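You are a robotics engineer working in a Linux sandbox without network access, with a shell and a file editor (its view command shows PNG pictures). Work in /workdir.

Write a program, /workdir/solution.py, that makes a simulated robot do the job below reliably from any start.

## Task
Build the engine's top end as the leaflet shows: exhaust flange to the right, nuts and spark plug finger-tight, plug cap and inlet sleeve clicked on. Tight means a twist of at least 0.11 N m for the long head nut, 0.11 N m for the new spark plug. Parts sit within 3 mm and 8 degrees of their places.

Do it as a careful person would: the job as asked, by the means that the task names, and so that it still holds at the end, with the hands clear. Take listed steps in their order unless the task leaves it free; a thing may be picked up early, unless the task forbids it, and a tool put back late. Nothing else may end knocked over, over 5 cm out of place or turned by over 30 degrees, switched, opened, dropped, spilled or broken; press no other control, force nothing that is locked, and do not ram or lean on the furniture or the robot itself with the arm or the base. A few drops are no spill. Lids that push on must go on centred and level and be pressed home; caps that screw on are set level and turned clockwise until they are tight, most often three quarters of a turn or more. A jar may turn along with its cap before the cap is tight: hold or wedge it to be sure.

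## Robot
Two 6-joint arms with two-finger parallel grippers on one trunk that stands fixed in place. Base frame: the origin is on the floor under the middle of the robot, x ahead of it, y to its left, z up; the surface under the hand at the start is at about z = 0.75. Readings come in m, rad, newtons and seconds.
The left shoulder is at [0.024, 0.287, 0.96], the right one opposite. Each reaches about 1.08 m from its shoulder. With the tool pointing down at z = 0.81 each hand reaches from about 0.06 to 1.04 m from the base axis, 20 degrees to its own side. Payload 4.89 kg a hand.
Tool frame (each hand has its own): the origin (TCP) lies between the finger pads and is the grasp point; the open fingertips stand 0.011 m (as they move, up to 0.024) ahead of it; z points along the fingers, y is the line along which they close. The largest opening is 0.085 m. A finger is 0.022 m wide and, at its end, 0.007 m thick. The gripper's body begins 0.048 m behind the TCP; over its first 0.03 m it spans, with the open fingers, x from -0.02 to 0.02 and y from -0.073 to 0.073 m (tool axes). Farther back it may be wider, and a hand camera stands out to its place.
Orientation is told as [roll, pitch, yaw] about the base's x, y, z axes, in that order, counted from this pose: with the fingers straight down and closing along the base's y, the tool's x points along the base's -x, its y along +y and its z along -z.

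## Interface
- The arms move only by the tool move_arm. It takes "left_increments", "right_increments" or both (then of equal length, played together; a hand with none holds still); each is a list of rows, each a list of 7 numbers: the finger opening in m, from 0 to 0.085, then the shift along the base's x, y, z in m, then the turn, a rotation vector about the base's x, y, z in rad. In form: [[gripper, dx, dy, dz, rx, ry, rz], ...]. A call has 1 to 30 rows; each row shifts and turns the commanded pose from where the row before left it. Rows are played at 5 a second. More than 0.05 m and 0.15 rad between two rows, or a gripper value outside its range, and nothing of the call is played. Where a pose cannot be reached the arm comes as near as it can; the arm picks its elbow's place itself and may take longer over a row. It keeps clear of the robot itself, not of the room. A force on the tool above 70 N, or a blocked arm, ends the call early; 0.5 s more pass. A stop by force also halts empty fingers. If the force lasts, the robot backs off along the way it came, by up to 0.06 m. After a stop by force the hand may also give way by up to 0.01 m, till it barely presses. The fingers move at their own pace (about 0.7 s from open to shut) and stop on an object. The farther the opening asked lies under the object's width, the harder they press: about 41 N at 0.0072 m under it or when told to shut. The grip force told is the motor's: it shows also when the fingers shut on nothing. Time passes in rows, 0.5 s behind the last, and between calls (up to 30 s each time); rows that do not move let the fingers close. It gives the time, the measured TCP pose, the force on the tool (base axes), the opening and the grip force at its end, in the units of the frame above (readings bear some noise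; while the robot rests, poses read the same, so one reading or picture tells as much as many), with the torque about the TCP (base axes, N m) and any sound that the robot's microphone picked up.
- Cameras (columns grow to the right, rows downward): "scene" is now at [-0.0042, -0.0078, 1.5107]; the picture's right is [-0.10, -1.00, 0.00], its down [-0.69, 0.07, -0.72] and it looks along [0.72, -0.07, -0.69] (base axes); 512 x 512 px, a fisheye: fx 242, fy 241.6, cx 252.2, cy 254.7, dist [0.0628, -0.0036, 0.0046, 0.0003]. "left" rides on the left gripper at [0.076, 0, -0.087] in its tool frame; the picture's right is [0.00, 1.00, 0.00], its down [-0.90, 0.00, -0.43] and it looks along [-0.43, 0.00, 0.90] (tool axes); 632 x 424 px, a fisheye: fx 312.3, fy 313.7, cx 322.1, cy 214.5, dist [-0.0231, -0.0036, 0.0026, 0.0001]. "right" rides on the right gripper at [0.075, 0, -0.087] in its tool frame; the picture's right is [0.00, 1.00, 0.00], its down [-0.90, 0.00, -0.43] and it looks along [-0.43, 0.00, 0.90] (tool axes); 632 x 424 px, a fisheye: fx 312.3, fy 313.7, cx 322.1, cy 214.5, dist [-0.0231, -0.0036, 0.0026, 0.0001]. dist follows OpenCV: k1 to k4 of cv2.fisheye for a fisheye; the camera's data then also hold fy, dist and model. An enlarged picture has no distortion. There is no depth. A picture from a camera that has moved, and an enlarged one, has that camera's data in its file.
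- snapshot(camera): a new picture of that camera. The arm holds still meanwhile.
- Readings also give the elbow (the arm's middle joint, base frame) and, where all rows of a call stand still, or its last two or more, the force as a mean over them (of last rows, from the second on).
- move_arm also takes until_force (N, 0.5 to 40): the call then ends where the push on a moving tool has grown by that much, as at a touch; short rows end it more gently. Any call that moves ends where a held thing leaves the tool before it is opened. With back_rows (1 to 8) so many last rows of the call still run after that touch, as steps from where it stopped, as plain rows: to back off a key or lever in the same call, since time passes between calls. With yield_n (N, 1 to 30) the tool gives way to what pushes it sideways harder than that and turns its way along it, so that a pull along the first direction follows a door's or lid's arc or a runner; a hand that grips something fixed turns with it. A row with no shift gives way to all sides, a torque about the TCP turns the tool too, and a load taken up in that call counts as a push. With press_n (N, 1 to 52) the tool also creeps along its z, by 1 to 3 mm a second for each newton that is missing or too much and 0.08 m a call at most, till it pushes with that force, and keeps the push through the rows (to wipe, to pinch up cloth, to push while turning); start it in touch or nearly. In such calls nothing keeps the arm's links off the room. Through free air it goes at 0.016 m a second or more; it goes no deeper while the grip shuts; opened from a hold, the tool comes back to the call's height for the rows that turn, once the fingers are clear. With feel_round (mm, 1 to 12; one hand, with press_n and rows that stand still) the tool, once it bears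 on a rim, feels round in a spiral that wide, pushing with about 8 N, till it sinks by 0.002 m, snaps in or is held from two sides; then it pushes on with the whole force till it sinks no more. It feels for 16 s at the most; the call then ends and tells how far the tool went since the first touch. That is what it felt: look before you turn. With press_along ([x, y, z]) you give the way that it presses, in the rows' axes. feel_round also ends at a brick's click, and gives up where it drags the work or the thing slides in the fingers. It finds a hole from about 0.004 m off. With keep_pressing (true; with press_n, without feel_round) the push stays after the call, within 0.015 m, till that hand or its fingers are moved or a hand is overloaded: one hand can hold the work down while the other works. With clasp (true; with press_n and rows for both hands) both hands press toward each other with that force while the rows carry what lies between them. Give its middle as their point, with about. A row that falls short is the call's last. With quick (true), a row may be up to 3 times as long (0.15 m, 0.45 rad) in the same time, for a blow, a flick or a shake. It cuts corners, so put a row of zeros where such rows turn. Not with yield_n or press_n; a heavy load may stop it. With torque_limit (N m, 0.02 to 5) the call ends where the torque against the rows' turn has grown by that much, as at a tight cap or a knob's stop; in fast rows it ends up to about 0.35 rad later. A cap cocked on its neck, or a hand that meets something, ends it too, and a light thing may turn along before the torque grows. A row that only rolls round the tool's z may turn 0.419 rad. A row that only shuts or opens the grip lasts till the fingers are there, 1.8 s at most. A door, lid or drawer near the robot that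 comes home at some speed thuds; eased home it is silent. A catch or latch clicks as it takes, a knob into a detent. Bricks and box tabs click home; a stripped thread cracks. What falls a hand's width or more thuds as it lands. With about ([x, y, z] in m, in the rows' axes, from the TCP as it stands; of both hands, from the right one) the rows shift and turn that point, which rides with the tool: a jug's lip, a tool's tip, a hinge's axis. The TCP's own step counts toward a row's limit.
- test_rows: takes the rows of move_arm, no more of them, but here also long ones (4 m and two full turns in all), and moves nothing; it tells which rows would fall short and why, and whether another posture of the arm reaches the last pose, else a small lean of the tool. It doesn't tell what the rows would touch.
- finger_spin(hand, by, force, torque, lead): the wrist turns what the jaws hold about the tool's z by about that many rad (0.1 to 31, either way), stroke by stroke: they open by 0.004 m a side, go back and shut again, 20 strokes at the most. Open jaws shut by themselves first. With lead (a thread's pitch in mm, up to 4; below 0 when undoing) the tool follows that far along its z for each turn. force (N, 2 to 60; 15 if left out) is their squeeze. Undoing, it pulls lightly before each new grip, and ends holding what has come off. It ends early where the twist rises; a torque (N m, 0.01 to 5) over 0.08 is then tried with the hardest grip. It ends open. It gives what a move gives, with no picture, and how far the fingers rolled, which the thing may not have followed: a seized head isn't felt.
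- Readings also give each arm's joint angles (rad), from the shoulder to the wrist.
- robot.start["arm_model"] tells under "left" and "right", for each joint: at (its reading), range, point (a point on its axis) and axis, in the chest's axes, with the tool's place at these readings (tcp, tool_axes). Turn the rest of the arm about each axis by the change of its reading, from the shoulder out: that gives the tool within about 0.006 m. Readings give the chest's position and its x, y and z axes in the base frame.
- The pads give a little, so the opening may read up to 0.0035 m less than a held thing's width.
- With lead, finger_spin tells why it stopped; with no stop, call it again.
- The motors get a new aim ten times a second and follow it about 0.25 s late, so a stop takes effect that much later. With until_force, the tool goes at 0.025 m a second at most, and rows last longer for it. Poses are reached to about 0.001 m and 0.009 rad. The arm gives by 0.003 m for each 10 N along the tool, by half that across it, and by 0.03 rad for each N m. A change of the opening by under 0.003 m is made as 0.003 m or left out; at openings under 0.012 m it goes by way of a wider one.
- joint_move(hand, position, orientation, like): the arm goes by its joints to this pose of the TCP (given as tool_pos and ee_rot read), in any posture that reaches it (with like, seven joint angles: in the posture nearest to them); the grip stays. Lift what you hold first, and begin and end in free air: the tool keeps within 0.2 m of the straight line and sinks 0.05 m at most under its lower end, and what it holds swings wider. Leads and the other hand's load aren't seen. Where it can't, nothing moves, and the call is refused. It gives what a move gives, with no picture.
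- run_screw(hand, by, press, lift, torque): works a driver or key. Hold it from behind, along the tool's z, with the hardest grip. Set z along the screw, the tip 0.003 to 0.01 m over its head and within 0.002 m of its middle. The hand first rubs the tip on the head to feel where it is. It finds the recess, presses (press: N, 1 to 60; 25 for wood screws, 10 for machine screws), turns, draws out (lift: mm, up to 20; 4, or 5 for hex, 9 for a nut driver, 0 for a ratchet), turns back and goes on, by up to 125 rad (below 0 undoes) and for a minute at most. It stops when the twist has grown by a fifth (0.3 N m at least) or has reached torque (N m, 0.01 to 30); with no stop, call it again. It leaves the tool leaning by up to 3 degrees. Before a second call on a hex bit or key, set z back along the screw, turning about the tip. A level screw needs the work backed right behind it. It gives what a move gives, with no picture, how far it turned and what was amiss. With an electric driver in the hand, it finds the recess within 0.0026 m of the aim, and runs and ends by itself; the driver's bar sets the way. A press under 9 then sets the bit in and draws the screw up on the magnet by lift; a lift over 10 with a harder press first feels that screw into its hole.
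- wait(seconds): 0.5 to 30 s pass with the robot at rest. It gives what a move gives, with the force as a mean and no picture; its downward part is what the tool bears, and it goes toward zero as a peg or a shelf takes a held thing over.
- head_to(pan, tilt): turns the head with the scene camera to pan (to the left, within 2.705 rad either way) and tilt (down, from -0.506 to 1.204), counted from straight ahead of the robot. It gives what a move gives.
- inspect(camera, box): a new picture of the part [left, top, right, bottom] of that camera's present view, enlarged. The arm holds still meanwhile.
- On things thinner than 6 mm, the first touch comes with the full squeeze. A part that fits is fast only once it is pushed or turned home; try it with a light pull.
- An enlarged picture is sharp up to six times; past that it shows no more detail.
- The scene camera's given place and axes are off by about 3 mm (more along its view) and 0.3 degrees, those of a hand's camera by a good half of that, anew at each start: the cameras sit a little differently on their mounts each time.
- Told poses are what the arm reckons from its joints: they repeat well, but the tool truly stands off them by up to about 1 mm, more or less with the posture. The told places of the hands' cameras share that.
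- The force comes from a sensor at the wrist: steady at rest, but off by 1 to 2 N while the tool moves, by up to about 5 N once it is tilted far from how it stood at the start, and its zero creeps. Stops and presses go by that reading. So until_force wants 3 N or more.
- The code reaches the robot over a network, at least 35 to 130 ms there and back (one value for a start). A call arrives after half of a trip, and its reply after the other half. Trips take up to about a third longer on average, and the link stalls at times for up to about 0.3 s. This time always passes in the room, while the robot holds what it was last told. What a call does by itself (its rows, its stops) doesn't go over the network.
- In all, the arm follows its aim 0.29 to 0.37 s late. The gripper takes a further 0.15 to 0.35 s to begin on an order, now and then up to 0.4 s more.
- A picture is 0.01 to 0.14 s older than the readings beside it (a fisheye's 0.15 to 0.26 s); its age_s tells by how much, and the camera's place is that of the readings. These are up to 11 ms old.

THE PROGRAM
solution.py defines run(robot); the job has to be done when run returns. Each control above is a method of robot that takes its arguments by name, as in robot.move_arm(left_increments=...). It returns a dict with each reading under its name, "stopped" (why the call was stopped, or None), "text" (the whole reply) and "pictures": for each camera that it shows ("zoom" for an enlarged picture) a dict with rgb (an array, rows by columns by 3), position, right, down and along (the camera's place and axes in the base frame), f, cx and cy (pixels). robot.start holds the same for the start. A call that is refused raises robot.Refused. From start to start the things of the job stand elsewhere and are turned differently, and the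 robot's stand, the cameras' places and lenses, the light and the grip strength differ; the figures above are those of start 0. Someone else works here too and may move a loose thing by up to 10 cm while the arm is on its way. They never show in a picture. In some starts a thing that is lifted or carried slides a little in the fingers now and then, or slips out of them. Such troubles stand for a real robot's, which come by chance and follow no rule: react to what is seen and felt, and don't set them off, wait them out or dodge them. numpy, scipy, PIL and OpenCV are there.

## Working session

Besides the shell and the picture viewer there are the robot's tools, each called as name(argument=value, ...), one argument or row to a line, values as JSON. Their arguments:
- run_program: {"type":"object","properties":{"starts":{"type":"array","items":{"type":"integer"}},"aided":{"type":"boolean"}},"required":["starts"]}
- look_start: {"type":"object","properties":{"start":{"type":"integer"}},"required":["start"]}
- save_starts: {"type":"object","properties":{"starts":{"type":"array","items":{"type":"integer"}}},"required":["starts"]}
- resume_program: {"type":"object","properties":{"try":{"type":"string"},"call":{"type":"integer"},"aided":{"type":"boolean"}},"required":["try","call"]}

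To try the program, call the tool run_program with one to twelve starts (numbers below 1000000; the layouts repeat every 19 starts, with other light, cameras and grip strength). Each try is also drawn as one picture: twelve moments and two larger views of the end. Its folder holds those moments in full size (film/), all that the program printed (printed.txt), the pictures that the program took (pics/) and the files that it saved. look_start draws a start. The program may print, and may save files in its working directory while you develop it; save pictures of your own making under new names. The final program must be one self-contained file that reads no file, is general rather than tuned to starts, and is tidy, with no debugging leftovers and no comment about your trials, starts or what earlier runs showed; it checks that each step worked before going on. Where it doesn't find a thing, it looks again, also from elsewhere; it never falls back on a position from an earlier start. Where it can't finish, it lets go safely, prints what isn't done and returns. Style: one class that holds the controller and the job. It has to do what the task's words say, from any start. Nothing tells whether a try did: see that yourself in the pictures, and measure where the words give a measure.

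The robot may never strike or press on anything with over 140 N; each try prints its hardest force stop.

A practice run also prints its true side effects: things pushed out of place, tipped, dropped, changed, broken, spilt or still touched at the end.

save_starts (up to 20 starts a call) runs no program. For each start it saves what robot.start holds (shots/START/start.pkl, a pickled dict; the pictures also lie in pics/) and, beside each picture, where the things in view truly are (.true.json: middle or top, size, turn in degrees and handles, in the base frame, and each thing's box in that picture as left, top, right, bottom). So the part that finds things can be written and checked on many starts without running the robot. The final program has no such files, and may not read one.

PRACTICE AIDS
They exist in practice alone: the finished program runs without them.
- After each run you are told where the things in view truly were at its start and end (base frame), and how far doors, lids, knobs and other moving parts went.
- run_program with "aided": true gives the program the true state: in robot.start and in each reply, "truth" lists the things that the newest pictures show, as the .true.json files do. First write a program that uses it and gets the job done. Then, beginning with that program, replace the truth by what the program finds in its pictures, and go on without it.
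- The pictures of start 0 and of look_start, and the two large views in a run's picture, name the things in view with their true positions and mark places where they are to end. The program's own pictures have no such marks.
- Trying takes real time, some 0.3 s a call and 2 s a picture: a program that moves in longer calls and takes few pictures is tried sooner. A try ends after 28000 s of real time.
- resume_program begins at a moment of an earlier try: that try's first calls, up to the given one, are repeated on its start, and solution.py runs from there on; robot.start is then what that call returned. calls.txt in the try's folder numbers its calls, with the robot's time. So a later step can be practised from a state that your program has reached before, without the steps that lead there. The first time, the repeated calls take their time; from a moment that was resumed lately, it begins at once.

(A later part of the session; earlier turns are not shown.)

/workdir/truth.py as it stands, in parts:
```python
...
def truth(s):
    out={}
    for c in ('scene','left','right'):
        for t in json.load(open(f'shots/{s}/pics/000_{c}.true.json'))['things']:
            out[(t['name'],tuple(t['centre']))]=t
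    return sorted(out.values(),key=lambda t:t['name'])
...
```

```bash
cd /workdir && cat src/d_control.py src/e_station.py
```

```text
class TopEndBuilder:
    """Drives the two arms and does the job."""

    def __init__(self, robot):
        self.robot = robot
        self.reading = robot.start
        self.arms = {hand: self.read_arm(hand) for hand in HANDS}
        self.fixtures = {}
        self.loose = []
        self.fitted = []

    # ------------------------------------------------------------ readings and arm geometry

    def read_arm(self, hand):
        model = self.reading["arm_model"][hand]
        point, across = np.array(model["point"]), np.array(model["axis"][1])
        wrist = point[5] + np.array(model["axis"][5]) * ((point[6] - point[5]) @ model["axis"][5])
        picture = self.reading["pictures"][hand]
        view = make_view(picture)
        return SimpleNamespace(
            base=point[0] + self.reading["chest position"], side=(point[0] - point[5]) @ across,
            upper=np.linalg.norm(np.cross(point[3] - point[0], across)),
            fore=np.linalg.norm(np.cross(point[4] - point[3], across)),
            knuckle=np.linalg.norm(wrist - point[5]), length=np.linalg.norm(wrist - model["tcp"]),
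            aim=self.tool(hand), opening=WIDE_OPEN, held=None, engine=None,
            lens=view, mount=inverse(self.tool(hand)) @ view.pose, correction=frame())

    def tool(self, hand):
        axes = Rotation.from_euler("xyz", self.reading[hand + "_ee_rot"]).as_matrix() @ np.diag([-1.0, 1.0, -1.0])
        return frame(self.reading[hand + "_tool_pos"], axes)

    def gap(self, hand):
        return self.reading[hand + "_finger_gap"]

    def force(self, hand):
        return np.array(self.reading[hand + "_force"])

    def wrist_axes(self, hand, position, along):
        """The wrist's middle, the elbow's axis and the axis about which the tool swings."""
        arm = self.arms[hand]
        wrist = position - arm.length * along
        out = wrist[:2] - arm.base[:2]
        bearing = np.arctan2(out[1], out[0]) + np.arcsin(np.clip(arm.side / np.linalg.norm(out), -1, 1))
        across = heading(bearing + np.pi / 2)
        return wrist, across, unit(np.cross(along, across))

    def roll(self, hand, pose):
        """The turn of the last joint at a tool pose."""
        _, _, hinge = self.wrist_axes(hand, pose[:3, 3], pose[:3, 2])
        return float(np.arctan2(-pose[:3, 1] @ hinge, -pose[:3, 0] @ hinge))

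    def rolled(self, hand, position, along, roll):
        """The tool pose with this place, direction and turn of the last joint."""
        _, _, hinge = self.wrist_axes(hand, position, along)
        x = turn(-along * roll) @ -hinge
        return frame(position, np.column_stack([x, np.cross(along, x), along]))

    def spare_reach(self, hand, pose):
        """How much farther the arm could stretch at a tool pose."""
        arm = self.arms[hand]
        wrist, across, hinge = self.wrist_axes(hand, pose[:3, 3], pose[:3, 2])
        return arm.upper + arm.fore - np.linalg.norm(wrist - arm.knuckle * hinge + arm.side * across - arm.base)

    def pulled_in(self, hand, pose, spare=0.015):
        """The pose, shifted towards the arm's base as far as it takes to reach it."""
        inward = unit((self.arms[hand].base - pose[:3, 3]) * [1, 1, 0])
        for _ in range(60):
            if self.spare_reach(hand, pose) >= spare:
                break
            pose = shifted(pose, 5 * MM * inward)
        return pose

    def arm_balls(self, hand, pose):
        """Wrist and forearm as balls in the base frame; None where the pose is out of reach."""
        arm = self.arms[hand]
        wrist, across, hinge = self.wrist_axes(hand, pose[:3, 3], pose[:3, 2])
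        knuckle = wrist - arm.knuckle * hinge
        end = knuckle + arm.side * across
        span = np.linalg.norm(end - arm.base)
        awkward = abs(pose[:3, 2] @ across) > 0.9 or pose[:3, 2] @ np.cross(across, UP) < -0.62
        if awkward or not 0.2 < span < arm.upper + arm.fore - 0.003 or abs(self.roll(hand, pose)) > ROLL_LIMIT:
            return None
        reach = (end - arm.base) / span
        foot = (span ** 2 + arm.upper ** 2 - arm.fore ** 2) / (2 * span)
        elbow = arm.base + foot * reach + np.sqrt(arm.upper ** 2 - foot ** 2) * np.cross(reach, across)
        return np.array([[*wrist, 0.058], [*knuckle, 0.07], [*(knuckle + end) / 2, 0.06],
                         *[[*(end + share * (elbow - end)), 0.075] for share in (0, 0.15, 0.3, 0.5, 0.75, 1)]])

    def room(self, hand, pose, boxes, opening=None, load=None):
        """How far arm, hand and load (balls in the tool frame) keep from the boxes; -1 if out of reach."""
        limbs = self.arm_balls(hand, pose)
        if limbs is None:
            return -1.0
        balls = hand_balls(self.arms[hand].opening if opening is None else opening)
        if load is not None:
            balls = np.vstack([balls, load])
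        return clearance(np.vstack([limbs, np.column_stack([carry(pose, balls[:, :3]), balls[:, 3]])]), boxes)

    # ------------------------------------------------------------ moving

    def play(self, hand, poses, **options):
        """Play tool poses as rows. Gives the reason if the arm was stopped early."""
        arm = self.arms[hand]
        for first in range(0, len(poses), 30):
            chain = [arm.aim, *poses[first:first + 30]]
            rows = [[arm.opening, *(b[:3, 3] - a[:3, 3]).tolist(), *turn_between(a[:3, :3], b[:3, :3]).tolist()]
                    for a, b in zip(chain, chain[1:])]
            self.reading = self.robot.move_arm(**{hand + "_increments": rows}, **options)
            arm.aim = chain[-1]
            if self.reading["stopped"] or "press_n" in options:
                arm.aim = self.tool(hand)
            if self.reading["stopped"]:
                return self.reading["stopped"]
        return None

    def path(self, hand, start, goal, pace=0.04):
        """Poses along a straight line, eased at both ends, with the last joint inside its range."""
        tip = swing(start[:3, 2], goal[:3, 2])
        first, last = self.roll(hand, start), self.roll(hand, goal)
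        shift = goal[:3, 3] - start[:3, 3]
        count = int(max(1, 1.5 * np.linalg.norm(shift) / pace, 1.5 * (np.linalg.norm(tip) + abs(last - first)) / 0.14))
        while True:
            shares = np.linspace(0, 1, count + 2)[1:]
            poses = [self.rolled(hand, start[:3, 3] + s * shift, turn(s * tip) @ start[:3, 2], first + s * (last - first))
                     for s in shares ** 2 * (3 - 2 * shares)]
            if all(np.linalg.norm(turn_between(a[:3, :3], b[:3, :3])) < 0.148 for a, b in zip([start, *poses], poses)):
                return poses
            count += 1 + count // 8

    def glide(self, hand, *goals, pace=0.04):
        """Go through the goals in straight lines and come to rest."""
        poses = [self.arms[hand].aim]
        for goal in goals:
            poses += self.path(hand, poses[-1], goal, pace)
        stopped = self.play(hand, poses[1:] + [poses[-1]])
        if stopped:
            raise Setback(f"the {hand} arm {stopped}")

    def route(self, hand, goal):
        """Stops on the lowest way to a goal that keeps clear of everything, or None."""
        arm = self.arms[hand]
        start, boxes = arm.aim, self.obstacles()
        load = None if arm.held is None else load_balls(arm.held)
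        ends = [(pose[:3, 3], self.room(hand, pose, boxes, load=load)) for pose in (start, goal)]

        def surplus(pose):
            wanted = min(0.02, *[max(room, -0.02) + 0.3 * np.linalg.norm(pose[:3, 3] - at) for at, room in ends])
            return self.room(hand, pose, boxes, load=load) - wanted

        best, lowest = (-0.01, None), min(start[2, 3], goal[2, 3])
        for height, spare, late in itertools.product(lowest + np.arange(0, 0.33, 0.025), (0.015, 0.09), (False, True)):
            raised = [self.pulled_in(hand, shifted(pose, (height - pose[2, 3]) * UP), spare) if height > pose[2, 3] + 0.003 else pose
                      for pose in (start, goal)]
            if late:
                raised.insert(1, self.pulled_in(hand, frame((raised[0] + raised[1])[:3, 3] / 2 - [0.08, 0, 0], start[:3, :3]), spare))
            stops = [pose for pose, before in zip([*raised, goal], [start, *raised]) if pose is not before]
            worst = np.inf
            for pose in (pose for a, b in zip([start, *stops], stops) for pose in self.path(hand, a, b, 0.02)):
                worst = min(worst, surplus(pose))
                if worst < best[0]:
                    break
            if worst > -0.002:
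                return stops
            if worst > best[0]:
                best = worst, stops
        return best[1]

    def travel(self, hand, goal):
        stops = self.route(hand, goal)
        if stops is None:
            raise Setback(f"no clear way for the {hand} hand")
        self.glide(hand, *stops, pace=0.045 if self.arms[hand].held is None else 0.03)

    def settle(self, hand, goal):
        """Reach a pose closely. The arm ignores very small steps, so each correction comes from above."""
        arm = self.arms[hand]
        self.glide(hand, goal, pace=0.015)
        for _ in range(3):
            miss = goal[:3, 3] - self.tool(hand)[:3, 3]
            twist = turn_between(self.tool(hand)[:3, :3], goal[:3, :3])
            if np.linalg.norm(miss[:2]) < 0.3 * MM and abs(miss[2]) < 0.6 * MM and np.linalg.norm(twist) < 0.005:
                return
            arm.aim = frame(goal[:3, 3] - 0.8 * miss, turn(-0.8 * twist) @ goal[:3, :3])
            self.play(hand, [shifted(goal, 3 * MM * UP), goal, goal])

    def feel(self, hand, by, force, step=2 * MM):
        """Shift the tool until the push on it grows by force. Tells whether it was stopped."""
        start, count = self.arms[hand].aim, int(np.ceil(np.linalg.norm(by) / step))
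        return self.play(hand, [shifted(start, np.asarray(by) * k / count) for k in range(1, count + 1)], until_force=force) is not None

    def set_jaws(self, hand, opening):
        arm = self.arms[hand]
        arm.opening = float(np.clip(opening, 0, WIDE_OPEN))
        self.play(hand, [arm.aim] * 3)

    def park(self, hand):
        base = self.arms[hand].base
        goal = downward([0.42, 0.8 * base[1], BENCH_HEIGHT + 0.33], np.pi)
        if not np.allclose(self.arms[hand].aim, goal, atol=0.01):
            self.travel(hand, goal)

    def take_over(self, hand):
        """Clear the bench for one hand by parking the other."""
        self.park(HANDS[1 - HANDS.index(hand)])

    # ------------------------------------------------------------ taking pictures

    def camera(self, hand, pose):
        """The hand's camera as it would be at a tool pose."""
        arm = self.arms[hand]
        return SimpleNamespace(**{**vars(arm.lens), "pose": pose @ arm.mount @ arm.correction})

    def look(self, hand, point, radius):
        """An enlarged picture of the surroundings of a point, from where the hand stands."""
        arm, tool = self.arms[hand], self.tool(hand)
        lens = self.camera(hand, tool)
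        middle = project(lens, point)
        half = max(lens.focal[0] * np.arctan(radius / np.linalg.norm(point - lens.pose[:3, 3])), 45)
        size = np.array(lens.image.shape[1::-1])
        low = np.clip(middle - half, 0, size - 60)
        high = np.clip(middle + half, low + 60, size)
        view = make_view(self.robot.inspect(camera=hand, box=[int(v) for v in (*low, *high)])["pictures"]["zoom"])
        told = frame(view.pose[:3, 3], (tool @ arm.mount)[:3, :3])
        view.lens, view.tool = told @ arm.correction, told @ inverse(arm.mount)
        view.pose = view.lens @ inverse(told) @ view.pose
        view.fingers = finger_boxes(view.tool, self.gap(hand))
        return view

    def viewpoint(self, hand, point, distance, slant=0.15, side=None):
        """A tool pose from which the camera sees a point freely, about slant off the vertical.

        side is the wished heading from the point to the camera.
        """
        arm, boxes = self.arms[hand], self.obstacles()
        tall = [b for b in boxes if box_distances(point[None], [b])[0, 0] > 0.02]
        wish = yaw_of(arm.aim) if side is None else side
        options = itertools.product(wish + np.radians([0, 30, -30, 60, -60, 90, -90, 135, -135, 180]),
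                                    slant + np.array([0, 0.2, 0.4]), (0, -0.25, 0.25, 0.5), (1, 1.3))
        costs = lambda o: abs(o[0] - wish) * (0.15 if side is None else 0.6) + 2 * (o[1] - slant) + abs(o[2]) + o[3]
        for yaw, off, lean, farther in sorted(options, key=costs):
            if not -0.02 < off - lean < 0.56:
                continue
            eye = point + distance * farther * (np.cos(off) * UP + np.sin(off) * heading(yaw))
            pose = downward((0, 0, 0), yaw, lean)
            pose = shifted(pose, eye - (pose @ arm.mount)[:3, 3])
            sight = point + np.outer(np.linspace(0.05, 1, 20), eye - point)
            if self.room(hand, pose, boxes) > 0.015 and box_distances(sight, tall).min() > 0.008:
                return pose
        return None

    def look_from_above(self, hand, point, radius, distance, slant=0.15, side=None):
        pose = self.viewpoint(hand, point, distance, slant, side)
        if pose is None:
            return None
        self.travel(hand, pose)
        return self.look(hand, point, radius)

    # ------------------------------------------------------------ the bench and the engine

    def obstacles(self, but=()):
        """Everything that a hand has to keep clear of, as boxes."""
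        parts = [bounds(part.kind, part.pose) for part in self.loose + self.fitted if not any(part is other for other in but)]
        return [*self.fixtures, *parts]

    def calibrate(self, hand):
        """Measure the engine and the mount of the hand's camera together.

        Views of the engine at several turns of the wrist give the camera's tilt, and a view of
        the fingers gives its place.
        """
        arm = self.arms[hand]
        self.take_over(hand)
        arm.opening = 0.055
        views, aim = [], carry(self.engine, [-0.01, 0, 0.09])
        for roll in (-2.1, 0, 2.1):
            self.travel(hand, self.pulled_in(hand, self.rolled(hand, carry(self.engine, [0, 0, 0.225]), -UP, roll)))
            views.append(self.look(hand, aim, 0.125))
        fingers = self.look(hand, self.tool(hand)[:3, 3], 0.048)
        strips = placed(fingers.tool, finger_edges(self.gap(hand)))
        engine, correction = self.engine, frame()
        for reaches in ((8, 5, 3, 2), (3, 3, 2, 1.5, 1, 0.7, 0.5, 0.5)):
            rough = reaches[0] > 3
            seen = [seen_edges(ENGINE, engine, view) for view in views]
            seen = [edges[edges[:, 2] < 5 * MM] if rough else edges for edges in seen]

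            def changed(values):
                return correction @ frame(values[:3], turn(values[3:6])), nudged(engine, values[6:12], np.eye(3), engine[:3, 3])

            def scene(values):
                mount, pose = changed(values)
                pairs = [(view, placed(shifted(pose, offset), edges))
                         for view, edges, offset in zip(views, seen, values[12:].reshape(-1, 3))]
                return [(remounted(view, mount), edges) for view, edges in pairs + [(fingers, strips)] * (not rough)]

            spread = [0.002] * 3 + [0.005] * 3 + [0.005] * 3 + [0.001, 0.001, 0.01] + [1e-6 if rough else 0.001] * 3 * len(views)
            values, quality = fit_edges(scene, spread, reaches, sweep=False)
            correction, engine = changed(values)
        arm.correction = arm.correction @ correction
        arm.engine = upright(carry(engine, [0, 0, 0.12]) - 0.12 * UP, yaw_of(engine))
        return quality
```

```bash
cd /workdir && cat dev/xbase.py dev/x2.py dev/harness.py dev/mock.py dev/runmock.py dev/show.py dev/t.py dev/c4.py dev/mont.py build.sh truth.py
```

```text
sys.path.insert(0,'/workdir')
class X(TopEndBuilder):
    def __init__(s,robot,state=None):
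        if 'arm_model' not in robot.start or state:
            st=pickle.load(open(state,'rb')); s.__dict__.update(st); s.robot=robot; s.reading=robot.start
            byname={k.name:k for k in KINDS}
            for p in s.loose+s.fitted+[a.held for a in s.arms.values() if a.held]: p.kind=byname[p.kind]
            s.n=100; return
        super().__init__(robot); s.n=0
        s.engine=E=upright([0.7745,-0.0693,0.75])
        foot=np.array([[0.941,-0.171,.75],[0.98,0.25,.75]]); d=foot[1]-foot[0]
        L=upright(foot.mean(0),np.arctan2(d[1],d[0])-np.pi/2)@frame((0,0,0),turn([0,np.radians(29),0]))
        s.fixtures=[box(E,*c) for c in [((-192,-660,-50),(410,452,0)),((-600,-775,-750),(600,-675,1500)),((430,-700,-750),(530,1200,1500)),((-35,460,-750),(450,1500,1500)),
           ((-108,-96,0),(78,96,17)),((-100,-52,0),(62,52,54)),((-26,-26,0),(26,26,110)),*[((a-4,b-4,0),(a+4,b+4,153)) for a,b in square(32.5)],((-144,290,0),(85,378,3)),((-143,-164,0),(35,-134,3)),((-134,-361,0),(-94,-321,20))]]+[box(L,(0,-212,0),(5,212,304))]
        import json
        byname={k.name:k for k in KINDS}
        T=json.load(open('/workdir/shots/0/pics/000_scene.true.json'))['things']
        s.loose=[SimpleNamespace(kind=byname[t['name']],pose=truth_pose(t,byname[t['name']])) for t in T]
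    def save(s,name):
        st={k:v for k,v in s.__dict__.items() if k not in('robot','reading')}
        cp=lambda p:SimpleNamespace(**{**vars(p),'kind':p.kind.name})
        st['loose']=[cp(p) for p in s.loose]; st['fitted']=[cp(p) for p in s.fitted]
        st['arms']={h:SimpleNamespace(**{**vars(a),'held':a.held and cp(a.held)}) for h,a in s.arms.items()}
        pickle.dump(st,open(name+'.state','wb')); print('STATE',name,s.reading['clock'])
    def say(s,hand,what):
        r=s.reading; t=s.tool(hand); a=s.arms[hand]
        txt=' | '.join(l for l in r['text'].split('\n') if not l.startswith(('left','right','clock','chest','head')))
        print(f"{r['clock']:6.1f} {what}: rel {np.round((t[:3,3]-s.engine[:3,3])*1000,1)} miss {np.round((t[:3,3]-a.aim[:3,3])*1000,1)} F {np.round(s.force(hand),1)} M {np.round(r[hand+'_moment'],2)} gap {s.gap(hand)*1000:.1f} grip {r[hand+'_finger_force']} {txt}")
    def shot(s,hand,point,radius,name,sort=None,pose=None):
        v=s.look(hand,np.array(point),radius); s.n+=1; dumpview(v,f'{s.n:03d}_{name}',tool=s.tool(hand))
        return v
    def scene_shot(s,name,point=None):
        if not hasattr(s,'sc'): s.sc=make_view(s.robot.snapshot(camera='scene')['pictures']['scene'])
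        u,v=project(s.sc,carry(s.engine,[0,0,.11]) if point is None else point)
        v=make_view(s.robot.inspect(camera='scene',box=[int(u-40),int(v-40),int(u+40),int(v+40)])['pictures']['zoom']); s.n+=1; dumpview(v,f'{s.n:03d}_{name}')
    def travel(s,hand,goal):
        try: super().travel(hand,goal)
        except Setback: print('TRAVEL FAIL',why(s,hand,s.arms[hand].aim),'->',why(s,hand,goal)); raise
    def parts(s,K): return [p for p in s.loose if p.kind is K]
    def measure(s,part,hand,dist=.17):
        K=part.kind; rad=max(K.high[0]*MM*1.6,K.height*.7,.02)
        v=s.look_from_above(hand,middle_of(K,part.pose),rad,dist,0.1)
        part.pose,q=fit_part(K,part.pose,[v],[.003,.003,0,0,0,.05],(3,2,1,.7,.5)); part.view=v
        print(K.name,'q',round(q,2),part.pose[:3,3]); s.n+=1; cv2.imwrite(f'{s.n:03d}_m.png',drawpart(v,K,part.pose))
    def pick(s,part,hand,grip,opening,close=0.0,hover=.025):
        """grip(pose)->tool pose"""
        K=part.kind; a=s.arms[hand]
        s.measure(part,hand,.17 if K.high[0]<30 else .22)
        a.opening=opening
        s.travel(hand,shifted(grip(part.pose),UP*hover))
        v=s.look(hand,middle_of(K,part.pose),max(K.high[0]*MM*1.6,K.height*.7,.02))
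        part.pose,q=fit_part(K,part.pose,[part.view,v],[.001,.001,.001,0,0,.02],(1.5,1,.7,.5,.4)); del part.view
        print(K.name,'q2',round(q,2),part.pose[:3,3]); s.n+=1; cv2.imwrite(f'{s.n:03d}_m2.png',drawpart(v,K,part.pose))
        g=grip(part.pose)
        s.settle(hand,shifted(g,UP*.012)); s.say(hand,'hover')
        st=s.feel(hand,-UP*.012,6,4*MM); s.play(hand,[a.aim]*2); s.say(hand,f'down {st}')
        s.set_jaws(hand,close); s.say(hand,'closed')
        s.loose=[p for p in s.loose if p is not part]; part.grip=inverse(s.tool(hand))@part.pose; a.held=part
        s.glide(hand,shifted(a.aim,UP*.04),pace=.015); s.say(hand,'lifted')
        s.inhand(hand)
    def inhand(s,hand,spread=(.002,.002,.002,.03,.03,.03)):
        a=s.arms[hand]; K=a.held.kind; t=s.tool(hand); p=t@a.held.grip
        v=s.shot(hand,middle_of(K,p),max(K.high[0]*MM*1.6,K.height*.7,.02),'inhand'); t=s.tool(hand); p=t@a.held.grip
        p2,q=fit_part(K,p,[v],spread,(3,2,1,.7,.5),axes=t[:3,:3]); g=inverse(t)@p2
        print('  inhand q',round(q,2),'shift',(g[:3,3]-a.held.grip[:3,3])*1000,'turn',turn_between(a.held.grip[:3,:3],g[:3,:3])); cv2.imwrite(f'{s.n:03d}_inhand_fit.png',drawpart(v,K,p2))
        return g
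    def target(s,hand,point,radius=.07,screens=()):
        a=s.arms[hand]; v=s.shot(hand,point,radius,'target')
        scr=[bounds(p.kind,p.pose) for p in s.fitted if p.kind.high[0]>40]+([bounds(a.held.kind,v.tool@a.held.grip)] if a.held and a.held.kind.height>.002 else [])
        E,q=fit_part(ENGINE,a.engine,[v],[.001,.001,.0003,0,0,.002],(2,1.5,1,.7,.5,.4),screens=scr)
        cv2.imwrite(f'{s.n:03d}_target_fit.png',draw(v,placed(E,seen_edges(ENGINE,E,v,scr)))); print('  target q',round(q,2),(E[:3,3]-a.engine[:3,3])*1000,round(yaw_of(E),4)); return E
    def spiral(s,hand,n=8,w=3,rows=3,**k):
        a=s.arms[hand]; s.play(hand,[a.aim]*rows,press_n=n,feel_round=w,**k); s.say(hand,'spiral')
    def tool_for(s,hand,pose): return pose@inverse(s.arms[hand].held.grip)
    def drop(s,hand,opening,rise=.06):
        a=s.arms[hand]; s.set_jaws(hand,opening); s.play(hand,[a.aim]*2); s.say(hand,'released'); a.held=None
        s.glide(hand,shifted(a.aim,UP*rise),pace=.02)
def tips(point,yaw,width,lean=0.0,side=0.0):
    t=downward(point,yaw,lean)@frame((0,0,0),turn([side,0,0])); return t@frame([0,0,-tip_reach(width)])
sys.path.insert(0,'/workdir')
class X(TopEndBuilder):
    def __init__(s,robot,state=None):
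        if 'arm_model' not in robot.start or state:
            st=pickle.load(open(state,'rb')); s.__dict__.update(st); s.robot=robot; s.reading=robot.start
            byname={k.name:k for k in KINDS}
            for p in s.loose+s.fitted+[a.held for a in s.arms.values() if a.held]: p.kind=byname[p.kind]
            s.n=100; return
        super().__init__(robot); s.n=0
        s.engine=E=upright([0.7745,-0.0693,0.75])
        foot=np.array([[0.941,-0.171,.75],[0.98,0.25,.75]]); d=foot[1]-foot[0]
        L=upright(foot.mean(0),np.arctan2(d[1],d[0])-np.pi/2)@frame((0,0,0),turn([0,np.radians(29),0]))
        s.fixtures=[box(E,*c) for c in [((-192,-660,-50),(410,452,0)),((-600,-775,-750),(600,-675,1500)),((430,-700,-750),(530,1200,1500)),((-35,460,-750),(450,1500,1500)),
           ((-108,-96,0),(78,96,17)),((-100,-52,0),(62,52,54)),((-26,-26,0),(26,26,110)),*[((a-4,b-4,0),(a+4,b+4,153)) for a,b in square(32.5)],((-144,290,0),(85,378,3)),((-143,-164,0),(35,-134,3)),((-134,-361,0),(-94,-321,20))]]+[box(L,(0,-212,0),(5,212,304))]
        import json
        byname={k.name:k for k in KINDS}
        T=json.load(open('/workdir/shots/0/pics/000_scene.true.json'))['things']
        s.loose=[SimpleNamespace(kind=byname[t['name']],pose=truth_pose(t,byname[t['name']])) for t in T]
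    def save(s,name):
        st={k:v for k,v in s.__dict__.items() if k not in('robot','reading')}
        cp=lambda p:SimpleNamespace(**{**vars(p),'kind':p.kind.name})
        st['loose']=[cp(p) for p in s.loose]; st['fitted']=[cp(p) for p in s.fitted]
        st['arms']={h:SimpleNamespace(**{**vars(a),'held':a.held and cp(a.held)}) for h,a in s.arms.items()}
        pickle.dump(st,open(name+'.state','wb')); print('STATE',name,s.reading['clock'])
    def say(s,hand,what):
        r=s.reading; t=s.tool(hand); a=s.arms[hand]
        txt=' | '.join(l for l in r['text'].split('\n') if not l.startswith(('left','right','clock','chest','head')))
        print(f"{r['clock']:6.1f} {what}: rel {np.round((t[:3,3]-s.engine[:3,3])*1000,1)} miss {np.round((t[:3,3]-a.aim[:3,3])*1000,1)} F {np.round(s.force(hand),1)} M {np.round(r[hand+'_moment'],2)} gap {s.gap(hand)*1000:.1f} grip {r[hand+'_finger_force']} {txt}")
    def shot(s,hand,point,radius,name,sort=None,pose=None):
        v=s.look(hand,np.array(point),radius); s.n+=1; dumpview(v,f'{s.n:03d}_{name}',tool=s.tool(hand))
        return v
    def scene_shot(s,name,point=None):
        if not hasattr(s,'sc'): s.sc=make_view(s.robot.snapshot(camera='scene')['pictures']['scene'])
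        u,v=project(s.sc,carry(s.engine,[0,0,.11]) if point is None else point)
        v=make_view(s.robot.inspect(camera='scene',box=[int(u-40),int(v-40),int(u+40),int(v+40)])['pictures']['zoom']); s.n+=1; dumpview(v,f'{s.n:03d}_{name}')
    def travel(s,hand,goal):
        try: super().travel(hand,goal)
        except Setback: print('TRAVEL FAIL',why(s,hand,s.arms[hand].aim),'->',why(s,hand,goal)); raise
    def parts(s,K): return [p for p in s.loose if p.kind is K]
    def measure(s,part,hand,dist=.17):
        K=part.kind; rad=max(K.high[0]*MM*1.6,K.height*.7,.02)
        v=s.look_from_above(hand,middle_of(K,part.pose),rad,dist,0.1)
        part.pose,q=fit_part(K,part.pose,[v],[.003,.003,0,0,0,.05],(3,2,1,.7,.5)); part.view=v
        print(K.name,'q',round(q,2),part.pose[:3,3]); s.n+=1; cv2.imwrite(f'{s.n:03d}_m.png',drawpart(v,K,part.pose))
    def pick(s,part,hand,grip,opening,close=0.0,hover=.025):
        """grip(pose)->tool pose"""
        K=part.kind; a=s.arms[hand]
        s.measure(part,hand,.17 if K.high[0]<30 else .22)
        a.opening=opening
        s.travel(hand,shifted(grip(part.pose),UP*hover))
        v=s.look(hand,middle_of(K,part.pose),max(K.high[0]*MM*1.6,K.height*.7,.02))
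        part.pose,q=fit_part(K,part.pose,[part.view,v],[.001,.001,.001,0,0,.02],(1.5,1,.7,.5,.4)); del part.view
        print(K.name,'q2',round(q,2),part.pose[:3,3]); s.n+=1; cv2.imwrite(f'{s.n:03d}_m2.png',drawpart(v,K,part.pose))
        g=grip(part.pose)
        s.settle(hand,shifted(g,UP*.012)); s.say(hand,'hover')
        st=s.feel(hand,-UP*.012,6,4*MM); s.play(hand,[a.aim]*2); s.say(hand,f'down {st}')
        s.set_jaws(hand,close); s.say(hand,'closed')
        s.loose=[p for p in s.loose if p is not part]; part.grip=inverse(s.tool(hand))@part.pose; a.held=part
        s.glide(hand,shifted(a.aim,UP*.04),pace=.015); s.say(hand,'lifted')
        s.inhand(hand)
    def inhand(s,hand,spread=(.002,.002,.002,.03,.03,.03)):
        a=s.arms[hand]; K=a.held.kind; t=s.tool(hand); p=t@a.held.grip
        v=s.shot(hand,middle_of(K,p),max(K.high[0]*MM*1.6,K.height*.7,.02),'inhand'); t=s.tool(hand); p=t@a.held.grip
        p2,q=fit_part(K,p,[v],spread,(3,2,1,.7,.5),axes=t[:3,:3]); g=inverse(t)@p2
        print('  inhand q',round(q,2),'shift',(g[:3,3]-a.held.grip[:3,3])*1000,'turn',turn_between(a.held.grip[:3,:3],g[:3,:3])); cv2.imwrite(f'{s.n:03d}_inhand_fit.png',drawpart(v,K,p2))
        return g
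    def target(s,hand,point,radius=.07,screens=()):
        a=s.arms[hand]; v=s.shot(hand,point,radius,'target')
        scr=[bounds(p.kind,p.pose) for p in s.fitted if p.kind.high[0]>40]+([bounds(a.held.kind,v.tool@a.held.grip)] if a.held and a.held.kind.height>.002 else [])
        E,q=fit_part(ENGINE,a.engine,[v],[.001,.001,.0003,0,0,.002],(2,1.5,1,.7,.5,.4),screens=scr)
        cv2.imwrite(f'{s.n:03d}_target_fit.png',draw(v,placed(E,seen_edges(ENGINE,E,v,scr)))); print('  target q',round(q,2),(E[:3,3]-a.engine[:3,3])*1000,round(yaw_of(E),4)); return E
    def spiral(s,hand,n=8,w=3,rows=3,**k):
        a=s.arms[hand]; s.play(hand,[a.aim]*rows,press_n=n,feel_round=w,**k); s.say(hand,'spiral')
    def tool_for(s,hand,pose): return pose@inverse(s.arms[hand].held.grip)
    def drop(s,hand,opening,rise=.06):
        a=s.arms[hand]; s.set_jaws(hand,opening); s.play(hand,[a.aim]*2); s.say(hand,'released'); a.held=None
        s.glide(hand,shifted(a.aim,UP*rise),pace=.02)
def tips(point,yaw,width,lean=0.0,side=0.0):
    t=downward(point,yaw,lean)@frame((0,0,0),turn([side,0,0])); return t@frame([0,0,-tip_reach(width)])

def run(robot):
    x=X(robot)
    print('cal',x.calibrate('left'),x.arms['left'].engine[:3,3],x.arms['left'].correction[:3,3]*1000)
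    print('cal',x.calibrate('right'),x.arms['right'].engine[:3,3],x.arms['right'].correction[:3,3]*1000)
    h='right'; a=x.arms[h]
    x.save('cal')
    for part,stud,off in zip(x.parts(DOWEL),(STUDS[1],STUDS[3]),([.001,.001,0],[-.0025,0,0])):
        x.pick(part,h,lambda p:tips(p[:3,3]+UP*.006,np.radians(135),.012),.024)
        a.held.grip=x.inhand(h,(.001,.001,.0005,0,.03,0)); E=a.engine
        def at(z):
            t=downward((0,0,0),np.radians(135)); return shifted(t,carry(E,stud+UP*z+off)-(t@a.held.grip)[:3,3])
        x.travel(h,at(.175)); E=x.target(h,carry(E,[0,0,.13])); x.settle(h,at(.155)); x.say(h,'above')
        x.spiral(h); x.shot(h,carry(E,stud+UP*.12),.05,'dowel_spiral')
        st=x.feel(h,at(.075)[:3,3]*UP-a.aim[:3,3]*UP,4,4*MM); x.say(h,f'dowel down {st}')
        x.drop(h,.022,.1)
    x.save('dowels')
    h='left'; a=x.arms[h]; E=a.engine; x.take_over(h)
    part=x.parts(FOOT_GASKET)[0]; part.pose=upright(part.pose[:3,3],0)
    x.pick(part,h,lambda p:p@tips([-.0361,0,-.004],-np.pi/2,.018,0,.11),.028,close=.0)
    a.held.grip=x.inhand(h,(.002,.002,.003,.1,.1,.03))
    x.travel(h,x.tool_for(h,E@frame([0,0,.165]))); a.held.grip=x.inhand(h); E=x.target(h,carry(E,[0,0,.13]))
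    x.settle(h,x.tool_for(h,E@frame([0,0,.157])))
    st=x.feel(h,-UP*.040,4,4*MM); x.say(h,f'gasket down {st}'); x.inhand(h)
    x.drop(h,.026,.1); x.scene_shot('gasket_done')
    x.save('gasket')


# ======================================================================= DEV
import pickle, time, sys, os
np.set_printoptions(precision=4,suppress=True,linewidth=170)
exec(open('/workdir/dev/show.py').read())
def why(b,hand,pose,opening=None,boxes=None):
    a=b.arms[hand]; B=boxes or b.obstacles(); L=b.arm_balls(hand,pose)
    if L is None: return f'unreachable spare {b.spare_reach(hand,pose):.3f} roll {b.roll(hand,pose):.2f}'
    hb=hand_balls(a.opening if opening is None else opening); n=len(hb)
    if a.held: hb=np.vstack([hb,load_balls(a.held)])
    balls=np.vstack([L,np.column_stack([carry(pose,hb[:,:3]),hb[:,3]])]); D=box_distances(balls[:,:3],B)-balls[:,3:]; i,j=np.unravel_index(D.argmin(),D.shape)
    return f'room {D.min()*1000:.1f} ball {"arm%d"%i if i<len(L) else ("hand" if i-len(L)<n else "load",np.round(hb[i-len(L)]*1000))} box {j} at {np.round((B[j][0]-b.engine[:3,3])*1000)} half {np.round(B[j][2]*1000)}'
import pickle,numpy as np,copy
from scipy.spatial.transform import Rotation as R
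class Mock:
    class Refused(Exception): pass
    def __init__(s,start=0):
        s.start=pickle.load(open(f'/workdir/shots/{start}/start.pkl','rb')); s.r=dict(s.start); s.mount={}; s.calls=0
        for h in('left','right'):
            p=s.start['pictures'][h]; s.mount[h]=np.linalg.inv(s.tool(h))@s.T(p['position'],np.column_stack([p['right'],p['down'],p['along']]))
    def T(s,p,A): t=np.eye(4); t[:3,:3]=A; t[:3,3]=p; return t
    def tool(s,h): return s.T(s.r[h+'_tool_pos'],R.from_euler('xyz',s.r[h+'_ee_rot']).as_matrix()@np.diag([-1,1,-1.]))
    def move_arm(s,**k):
        s.r=dict(s.r); s.calls+=1
        for h in('left','right'):
            rows=k.get(h+'_increments')
            if not rows: continue
            assert len(rows)<=30
            for row in rows:
                assert np.linalg.norm(row[1:4])<=.05 and np.linalg.norm(row[4:])<=.15,row
                s.r[h+'_tool_pos']=(np.array(s.r[h+'_tool_pos'])+row[1:4]).tolist()
                s.r[h+'_ee_rot']=(R.from_rotvec(row[4:])*R.from_euler('xyz',s.r[h+'_ee_rot'])).as_euler('xyz').tolist(); s.r[h+'_finger_gap']=row[0]
            s.r['clock']+=.2*len(rows)+.5
        return s.r
    def inspect(s,camera,box):
        if camera=='scene': p=s.start['pictures']['scene']
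        else:
            c=s.tool(camera)@s.mount[camera]; p=dict(position=c[:3,3],right=c[:3,0],down=c[:3,1],along=c[:3,2])
        p=dict(p,rgb=np.zeros((632,632,3),np.uint8),f=600,cx=316,cy=316); p.pop('dist',0); p.pop('fy',0)
        return dict(pictures={'zoom':p})
    def snapshot(s,camera): return dict(s.r,pictures=s.start['pictures'])
    def __getattr__(s,n): return lambda **k:s.r
import sys,os,runpy; sys.path.insert(0,'/workdir/dev')
from mock import Mock
os.makedirs('/tmp/mock',exist_ok=True); os.chdir('/tmp/mock')
m=Mock(int(sys.argv[1]) if len(sys.argv)>1 else 0)
g=runpy.run_path('/workdir/solution.py'); g['run'](m); print('calls',m.calls,'clock',m.r['clock'])
def mkview(pic):
    return make_view(pic)
def lv(f): return mkview(pickle.load(open(f+'.pkl','rb')))
def moved(v,d):
    return SimpleNamespace(**{**vars(v),'pose':v.pose@frame(d[:3],turn(d[3:6]))})
def dumpview(v,name,**extra):
    d={k:x for k,x in vars(v).items() if k not in('image','features')}; d.update(extra)
    cv2.imwrite(name+'.png',(np.clip(v.image,0,1)*255+0.5).astype(np.uint8)[:,:,::-1]); pickle.dump(d,open(name+'.vw','wb'))
def loadview(name):
    name=name[:-3] if name.endswith('.vw') else name
    v=SimpleNamespace(**pickle.load(open(name+'.vw','rb'))); v.image=cv2.imread(name+'.png')[:,:,::-1].astype(np.float32)/255; v.fingers=[(*b,0.0)[:4] for b in v.fingers]; return v
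def draw(v,edges,s=1,col=(0,255,0),im=None):
    if im is None:
        im=(np.clip(v.image,0,1)*255).astype(np.uint8)[:,:,::-1].copy()
        if s!=1: im=cv2.resize(im,None,fx=s,fy=s,interpolation=cv2.INTER_CUBIC)
    for p in project(v,edges[:,:3]):
        if np.all(abs(p)<5000): cv2.circle(im,tuple(np.round(((p+0.5)*s-0.5)*16).astype(int)),16,col,-1,cv2.LINE_AA,4)
    return im
def drawpart(v,sort,pose,**k): return draw(v,placed(pose,seen_edges(sort,pose,v)),**k)
def ortho(v,pose,half,step,grid=None):
    im=np.nan_to_num(sample(v,project(v,plan_grid(pose,half,step))))[::-1,::-1,::-1]
    im=(np.clip(im,0,1)*255).astype(np.uint8).copy(); n=im.shape[0]
    if grid:
        for k in range(-int(half/grid),int(half/grid)+1):
            p=int(round((n-1)/2-k*grid/step))
            o=im.copy(); cv2.line(o,(p,0),(p,n),(0,255,255),1); cv2.line(o,(0,p),(n,p),(0,255,255),1); im=cv2.addWeighted(o,0.25,im,0.75,0)
            cv2.putText(im,f'{k*grid*1000:.0f}',(p+1,n-4),0,0.35,(0,255,255),1); cv2.putText(im,f'{k*grid*1000:.0f}',(1,p-2),0,0.35,(0,255,255),1)
    return im
def truth_pose(t,K):
    c=np.array(t['centre']); yaw=np.radians(t['yaw'])
    if t['tilt']>45:
        p=lying(c,yaw+LYING_YAW); return shifted(p,-p[:3,2]*K.height/2)
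    p=upright(c-UP*K.height/2,yaw)
    if K is BARREL: p=p@frame([-.007,0,0])
    if K is NUT or K is PLUG: p=p@upright([0,0,0],np.pi/2)
    return p
LYING_YAW=0.0
import sys,pickle,glob,json,os,time
sys.path.insert(0,'/workdir/dev'); sys.path.insert(0,'/workdir')
from mont import mont
exec(compile(''.join(open(f).read() for f in sorted(glob.glob('/workdir/src/*.py'))),'/tmp/core_t.py','exec'))
open('/tmp/core_t.py','w').write(''.join(open(f).read() for f in sorted(glob.glob('/workdir/src/*.py'))))
np.set_printoptions(precision=4,suppress=True,linewidth=170)
exec(open('/workdir/dev/show.py').read())
from c2 import *
v=get('f40','right'); C=pickle.load(open('/tmp/cal0b.pkl','rb'))['right']; v=remounted(v,C)
e=placed(v.tool,finger_edges(.04))
for sg in(1,-1):
    e2=e.copy(); e2[:,6]*=sg; w=find_edges(v,e2,.001)[2]; print(sg,[w[a:b].mean().round(2) for a,b in((0,40),(40,80),(80,140),(140,180),(180,220),(220,280))])
# dowel in hand from many starts
v=loadview('runs/010_start0/004_inhand'); t=v.tool
rng=np.random.default_rng(1); ims=[]
for k in range(8):
    p=t@frame([rng.normal()*.0015,rng.normal()*.001,.0303],np.diag([1,-1,-1.]))
    t0=time.time(); p2,q=fit_part(DOWEL,p,[v],[.002,.001,.0005,0,.03,0],axes=t[:3,:3]); g=inverse(t)@p2
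    print((inverse(t)@p)[:3,3]*1000,g[:3,3]*1000,g[0,2].round(3),round(q,2),round(time.time()-t0,2)); ims.append(drawpart(v,DOWEL,p2))
mont(ims[:3],3,632)
import sys,cv2,numpy as np
def mont(files,cols=3,size=632,out='/tmp/m.png',flip=False):
    ims=[]
    for f in files:
        im=cv2.imread(f) if isinstance(f,str) else f
        if im is None: continue
        if flip: im=im[::-1,::-1]
        s=size/max(im.shape[:2]); im=cv2.resize(im,None,fx=s,fy=s,interpolation=cv2.INTER_AREA)
        c=np.zeros((size,size,3),np.uint8); c[:im.shape[0],:im.shape[1]]=im[:size,:size]
        if isinstance(f,str): cv2.putText(c,f.split('/')[-1][:-4],(4,16),0,0.55,(0,255,255),2)
        ims.append(c)
    while len(ims)%cols: ims.append(ims[0]*0)
    cv2.imwrite(out,np.vstack([np.hstack(ims[i:i+cols]) for i in range(0,len(ims),cols)]))
if __name__=='__main__':
    mont(sys.argv[3:],int(sys.argv[1]),int(sys.argv[2]))
#!/bin/bash
# build.sh            -> final solution.py
# build.sh dev/x.py   -> solution.py = sources + dev harness + x.py
cd /workdir
cat src/*.py > /tmp/core.py
if [ -n "$1" ]; then cat /tmp/core.py dev/harness.py "$1" > solution.py; else cp /tmp/core.py solution.py; fi
python3 -m py_compile solution.py && wc -l solution.py
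import json,glob,sys
def truth(s):
    out={}
    for c in ('scene','left','right'):
        for t in json.load(open(f'shots/{s}/pics/000_{c}.true.json'))['things']:
            out[(t['name'],tuple(t['centre']))]=t
    return sorted(out.values(),key=lambda t:t['name'])
if __name__=='__main__':
    import pickle
    for s in range(19):
        d=pickle.load(open(f'shots/{s}/start.pkl','rb'))
        print('---',s,d['left_tool_pos'],d['right_tool_pos'],d['head pan, tilt'],d['chest position'])
        for t in truth(s): print('  ',t['name'],t['centre'],t['size'],t['yaw'],t['tilt'])
```

View /workdir/start0/pics/000_scene.png

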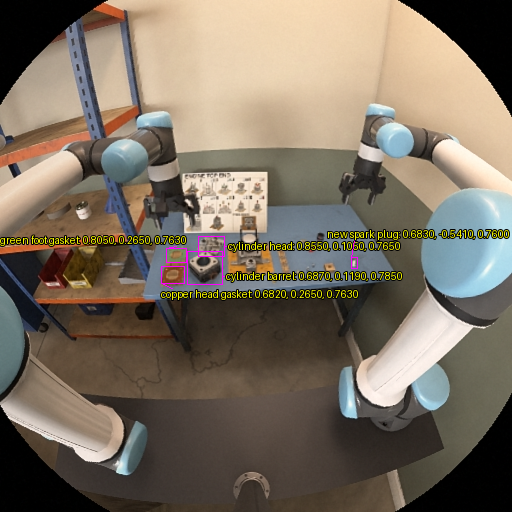

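```bash
cd /workdir && python3 - <<'E'
from truth import truth
import pickle,numpy as np
ab={'hollow dowel':'D','green foot gasket':'G','cylinder barrel':'B','copper head gasket':'C','cylinder head':'H','head washer':'W','long head nut':'N','new spark plug':'P','red plug cap':'K','inlet sleeve':'S'}
for s in range(19):
    T=truth(s)
    out=[]
    for t in T:
        a=ab.get(t['name'],t['name'])
        if a in 'W': continue
        c=t['centre']; out.append(f"{a}{'l' if t['tilt']>45 else ''}({c[0]*1000:.0f},{c[1]*1000:.0f}{'' if a in 'DS' and t['tilt']<45 else ',%d'%t['yaw']})")
    print(s,' '.join(out))
E
ls runs/002_start0 runs/002_start0/pics | head -80
```

```text
0 C(682,265,-90) B(687,119,-142) H(855,105,160) G(805,265,-90) D(664,-312) D(685,-345) Nl(622,-158,84) Nl(646,-271,130) Nl(850,-340,0) Nl(819,-275,53) Pl(683,-541,-117) Kl(788,-367,-49)
1 C(682,265,-90) B(673,119,-89) H(828,123,75) G(801,263,-90) D(730,-280) D(634,19) Nl(659,-317,-148) Nl(627,-143,-45) Nl(875,-275,49) Nl(615,-264,47) Pl(628,-434,174) Kl(785,-304,-82)
2 C(682,265,-90) B(685,99,-50) H(859,142,7) G(805,265,-90) D(643,-517) D(720,-322) S(776,-326) Nl(677,-313,-111) Nl(651,-268,-167) Nl(751,-257,58) Pl(717,-387,-171) Kl(831,-300,-61)
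3 C(682,265,-90) B(686,88,-126) H(853,102,85) G(805,265,-90) D(857,-552) S(803,-492) Nl(657,-170,69) N(694,-260,-86) Nl(887,-272,-53) Nl(825,-266,132) P(660,-410,-90) Kl(898,-329,120)
4 C(683,214,-89) B(697,62,-75) H(840,75,1) G(805,215,-90) D(773,-449) D(841,-271) Nl(660,-374,-165) N(722,-333,-82) Nl(842,-315,-44) Nl(790,-363,-98) Pl(711,-436,-88) Kl(885,-395,-5)
5 C(682,215,-90) B(690,47,-94) H(839,50,-19) G(805,215,-90) D(857,-312) D(655,-514) Nl(635,-188,-81) Nl(838,-402,163) Nl(888,-209,-26) Nl(753,-362,-139) Pl(629,-438,136) Kl(693,-332,-167)
6 C(685,265,-92) B(677,128,-111) H(855,87,-27) G(805,265,-90) D(809,-435) S(923,-400) Nl(631,-338,-24) Nl(787,-385,-91) Nl(910,-182,-122) Nl(706,-288,-100) Pl(709,-447,-80) Kl(864,-287,104)
7 C(732,215,-90) B(739,31,-81) H(890,55,27) G(855,215,-90) D(667,-318) S(800,-485) Nl(726,-359,1) Nl(773,-315,-67) Nl(923,-327,163) Nl(880,-364,-130) Pl(741,-451,-169) Kl(939,-383,-57)
8 C(682,265,-90) B(688,127,-94) H(835,134,-18) G(805,265,-90) D(856,-213) D(733,-427) Nl(656,-309,41) Nl(736,-283,39) Nl(895,-291,-82) Nl(828,-333,43) Pl(810,-476,151) Kl(880,-393,-15)
9 C(682,365,-90) B(666,239,-88) H(850,226,93) G(805,365,-90) D(638,-396) D(916,0) Nl(754,-215,-175) Nl(816,-164,-70) Nl(885,-90,-14) Nl(718,-198,7) Pl(625,-283,108) Kl(821,-294,55)
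10 C(732,215,-90) B(706,81,167) H(898,39,-95) G(855,215,-90) D(779,-549) S(710,-412) Nl(660,-193,-112) Nl(727,-227,76) Nl(905,-261,-4) Nl(778,-329,49) Pl(682,-350,87) Kl(847,-352,-24)
11 C(681,215,-92) B(722,78,94) H(855,80,81) G(805,215,-90) D(635,-223) D(847,-391) Nl(659,-344,158) Nl(801,-412,-156) Nl(884,-256,-1) Nl(739,-377,-38) Pl(695,-568,146) Kl(885,-306,176)
12 C(682,315,-90) B(645,179,81) H(791,140,-19) G(805,315,-90) D(625,-115) D(770,-370) Nl(717,-289,-99) Nl(632,-251,115) Nl(843,-157,-116) Nl(794,-130,-19) Pl(823,-308,-21) K(828,-236,-105)
13 C(732,365,-90) B(756,227,-2) H(906,234,-72) G(855,365,-90) D(957,-382) D(953,-160) Nl(668,-235,166) Nl(740,-239,152) Nl(872,-191,-32) N(701,-183,-59) Pl(800,-316,117) Kl(812,-240,-111)
14 C(682,265,-90) B(668,91,-122) H(826,133,-88) G(805,265,-90) D(747,-457) D(845,-283) Nl(602,-196,49) Nl(694,-364,172) Nl(924,-266,-74) Nl(838,-186,74) Pl(652,-458,118) Kl(771,-328,-142)
15 C(682,265,-90) B(679,92,-27) H(833,126,-98) G(805,265,-90) D(686,-327) D(859,-196) Nl(608,-366,58) Nl(722,-278,102) Nl(909,-292,-38) Nl(777,-350,166) Pl(668,-505,174) Kl(723,-406,74)
16 C(682,265,-90) B(679,116,158) H(845,113,-45) G(805,265,-90) D(827,-282) D(793,-335) S(767,-385) Nl(629,-274,-23) Nl(672,-306,109) Nl(766,-181,-158) Pl(698,-406,-14) Kl(880,-309,91)
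17 C(682,265,-90) B(670,79,-94) H(843,126,-113) G(805,265,-90) D(833,-376) S(756,-518) Nl(690,-326,39) Nl(666,-275,125) Nl(927,-274,-2) Nl(920,-169,64) Pl(756,-324,149) Kl(889,-350,32)
18 C(682,265,-90) B(646,75,99) H(824,124,-61) G(805,265,-90) D(857,-419) S(778,-326) Nl(645,-274,172) Nl(749,-268,161) Nl(836,-324,-104) Nl(815,-175,89) Pl(614,-328,-64) Kl(904,-316,-82)
runs/002_start0:
calls.txt
film
film.png
leaf_r.pkl
leaf_r.png
leaf_scene.pkl
leaf_scene.png
leaf_z0.pkl
leaf_z0.png
leaf_z1.pkl
leaf_z1.png
leaf_z2.pkl
leaf_z2.png
leaf_z3.pkl
leaf_z3.png
leaf_z4.pkl
leaf_z4.png
leaf_z5.pkl
leaf_z5.png
pics
printed.txt
solution.py

runs/002_start0/pics:
000_left.json
000_left.png
000_right.json
000_right.png
000_scene.json
000_scene.png
002_zoom.json
002_zoom.png
005_right.json
005_right.png
006_zoom.json
006_zoom.png
007_zoom.json
007_zoom.png
008_zoom.json
008_zoom.png
009_zoom.json
009_zoom.png
010_zoom.json
010_zoom.png
011_zoom.json
011_zoom.png
```

```bash
cd /workdir && python3 dev/mont.py 3 632 runs/002_start0/leaf_z*.png
```

```text
(no output)
```

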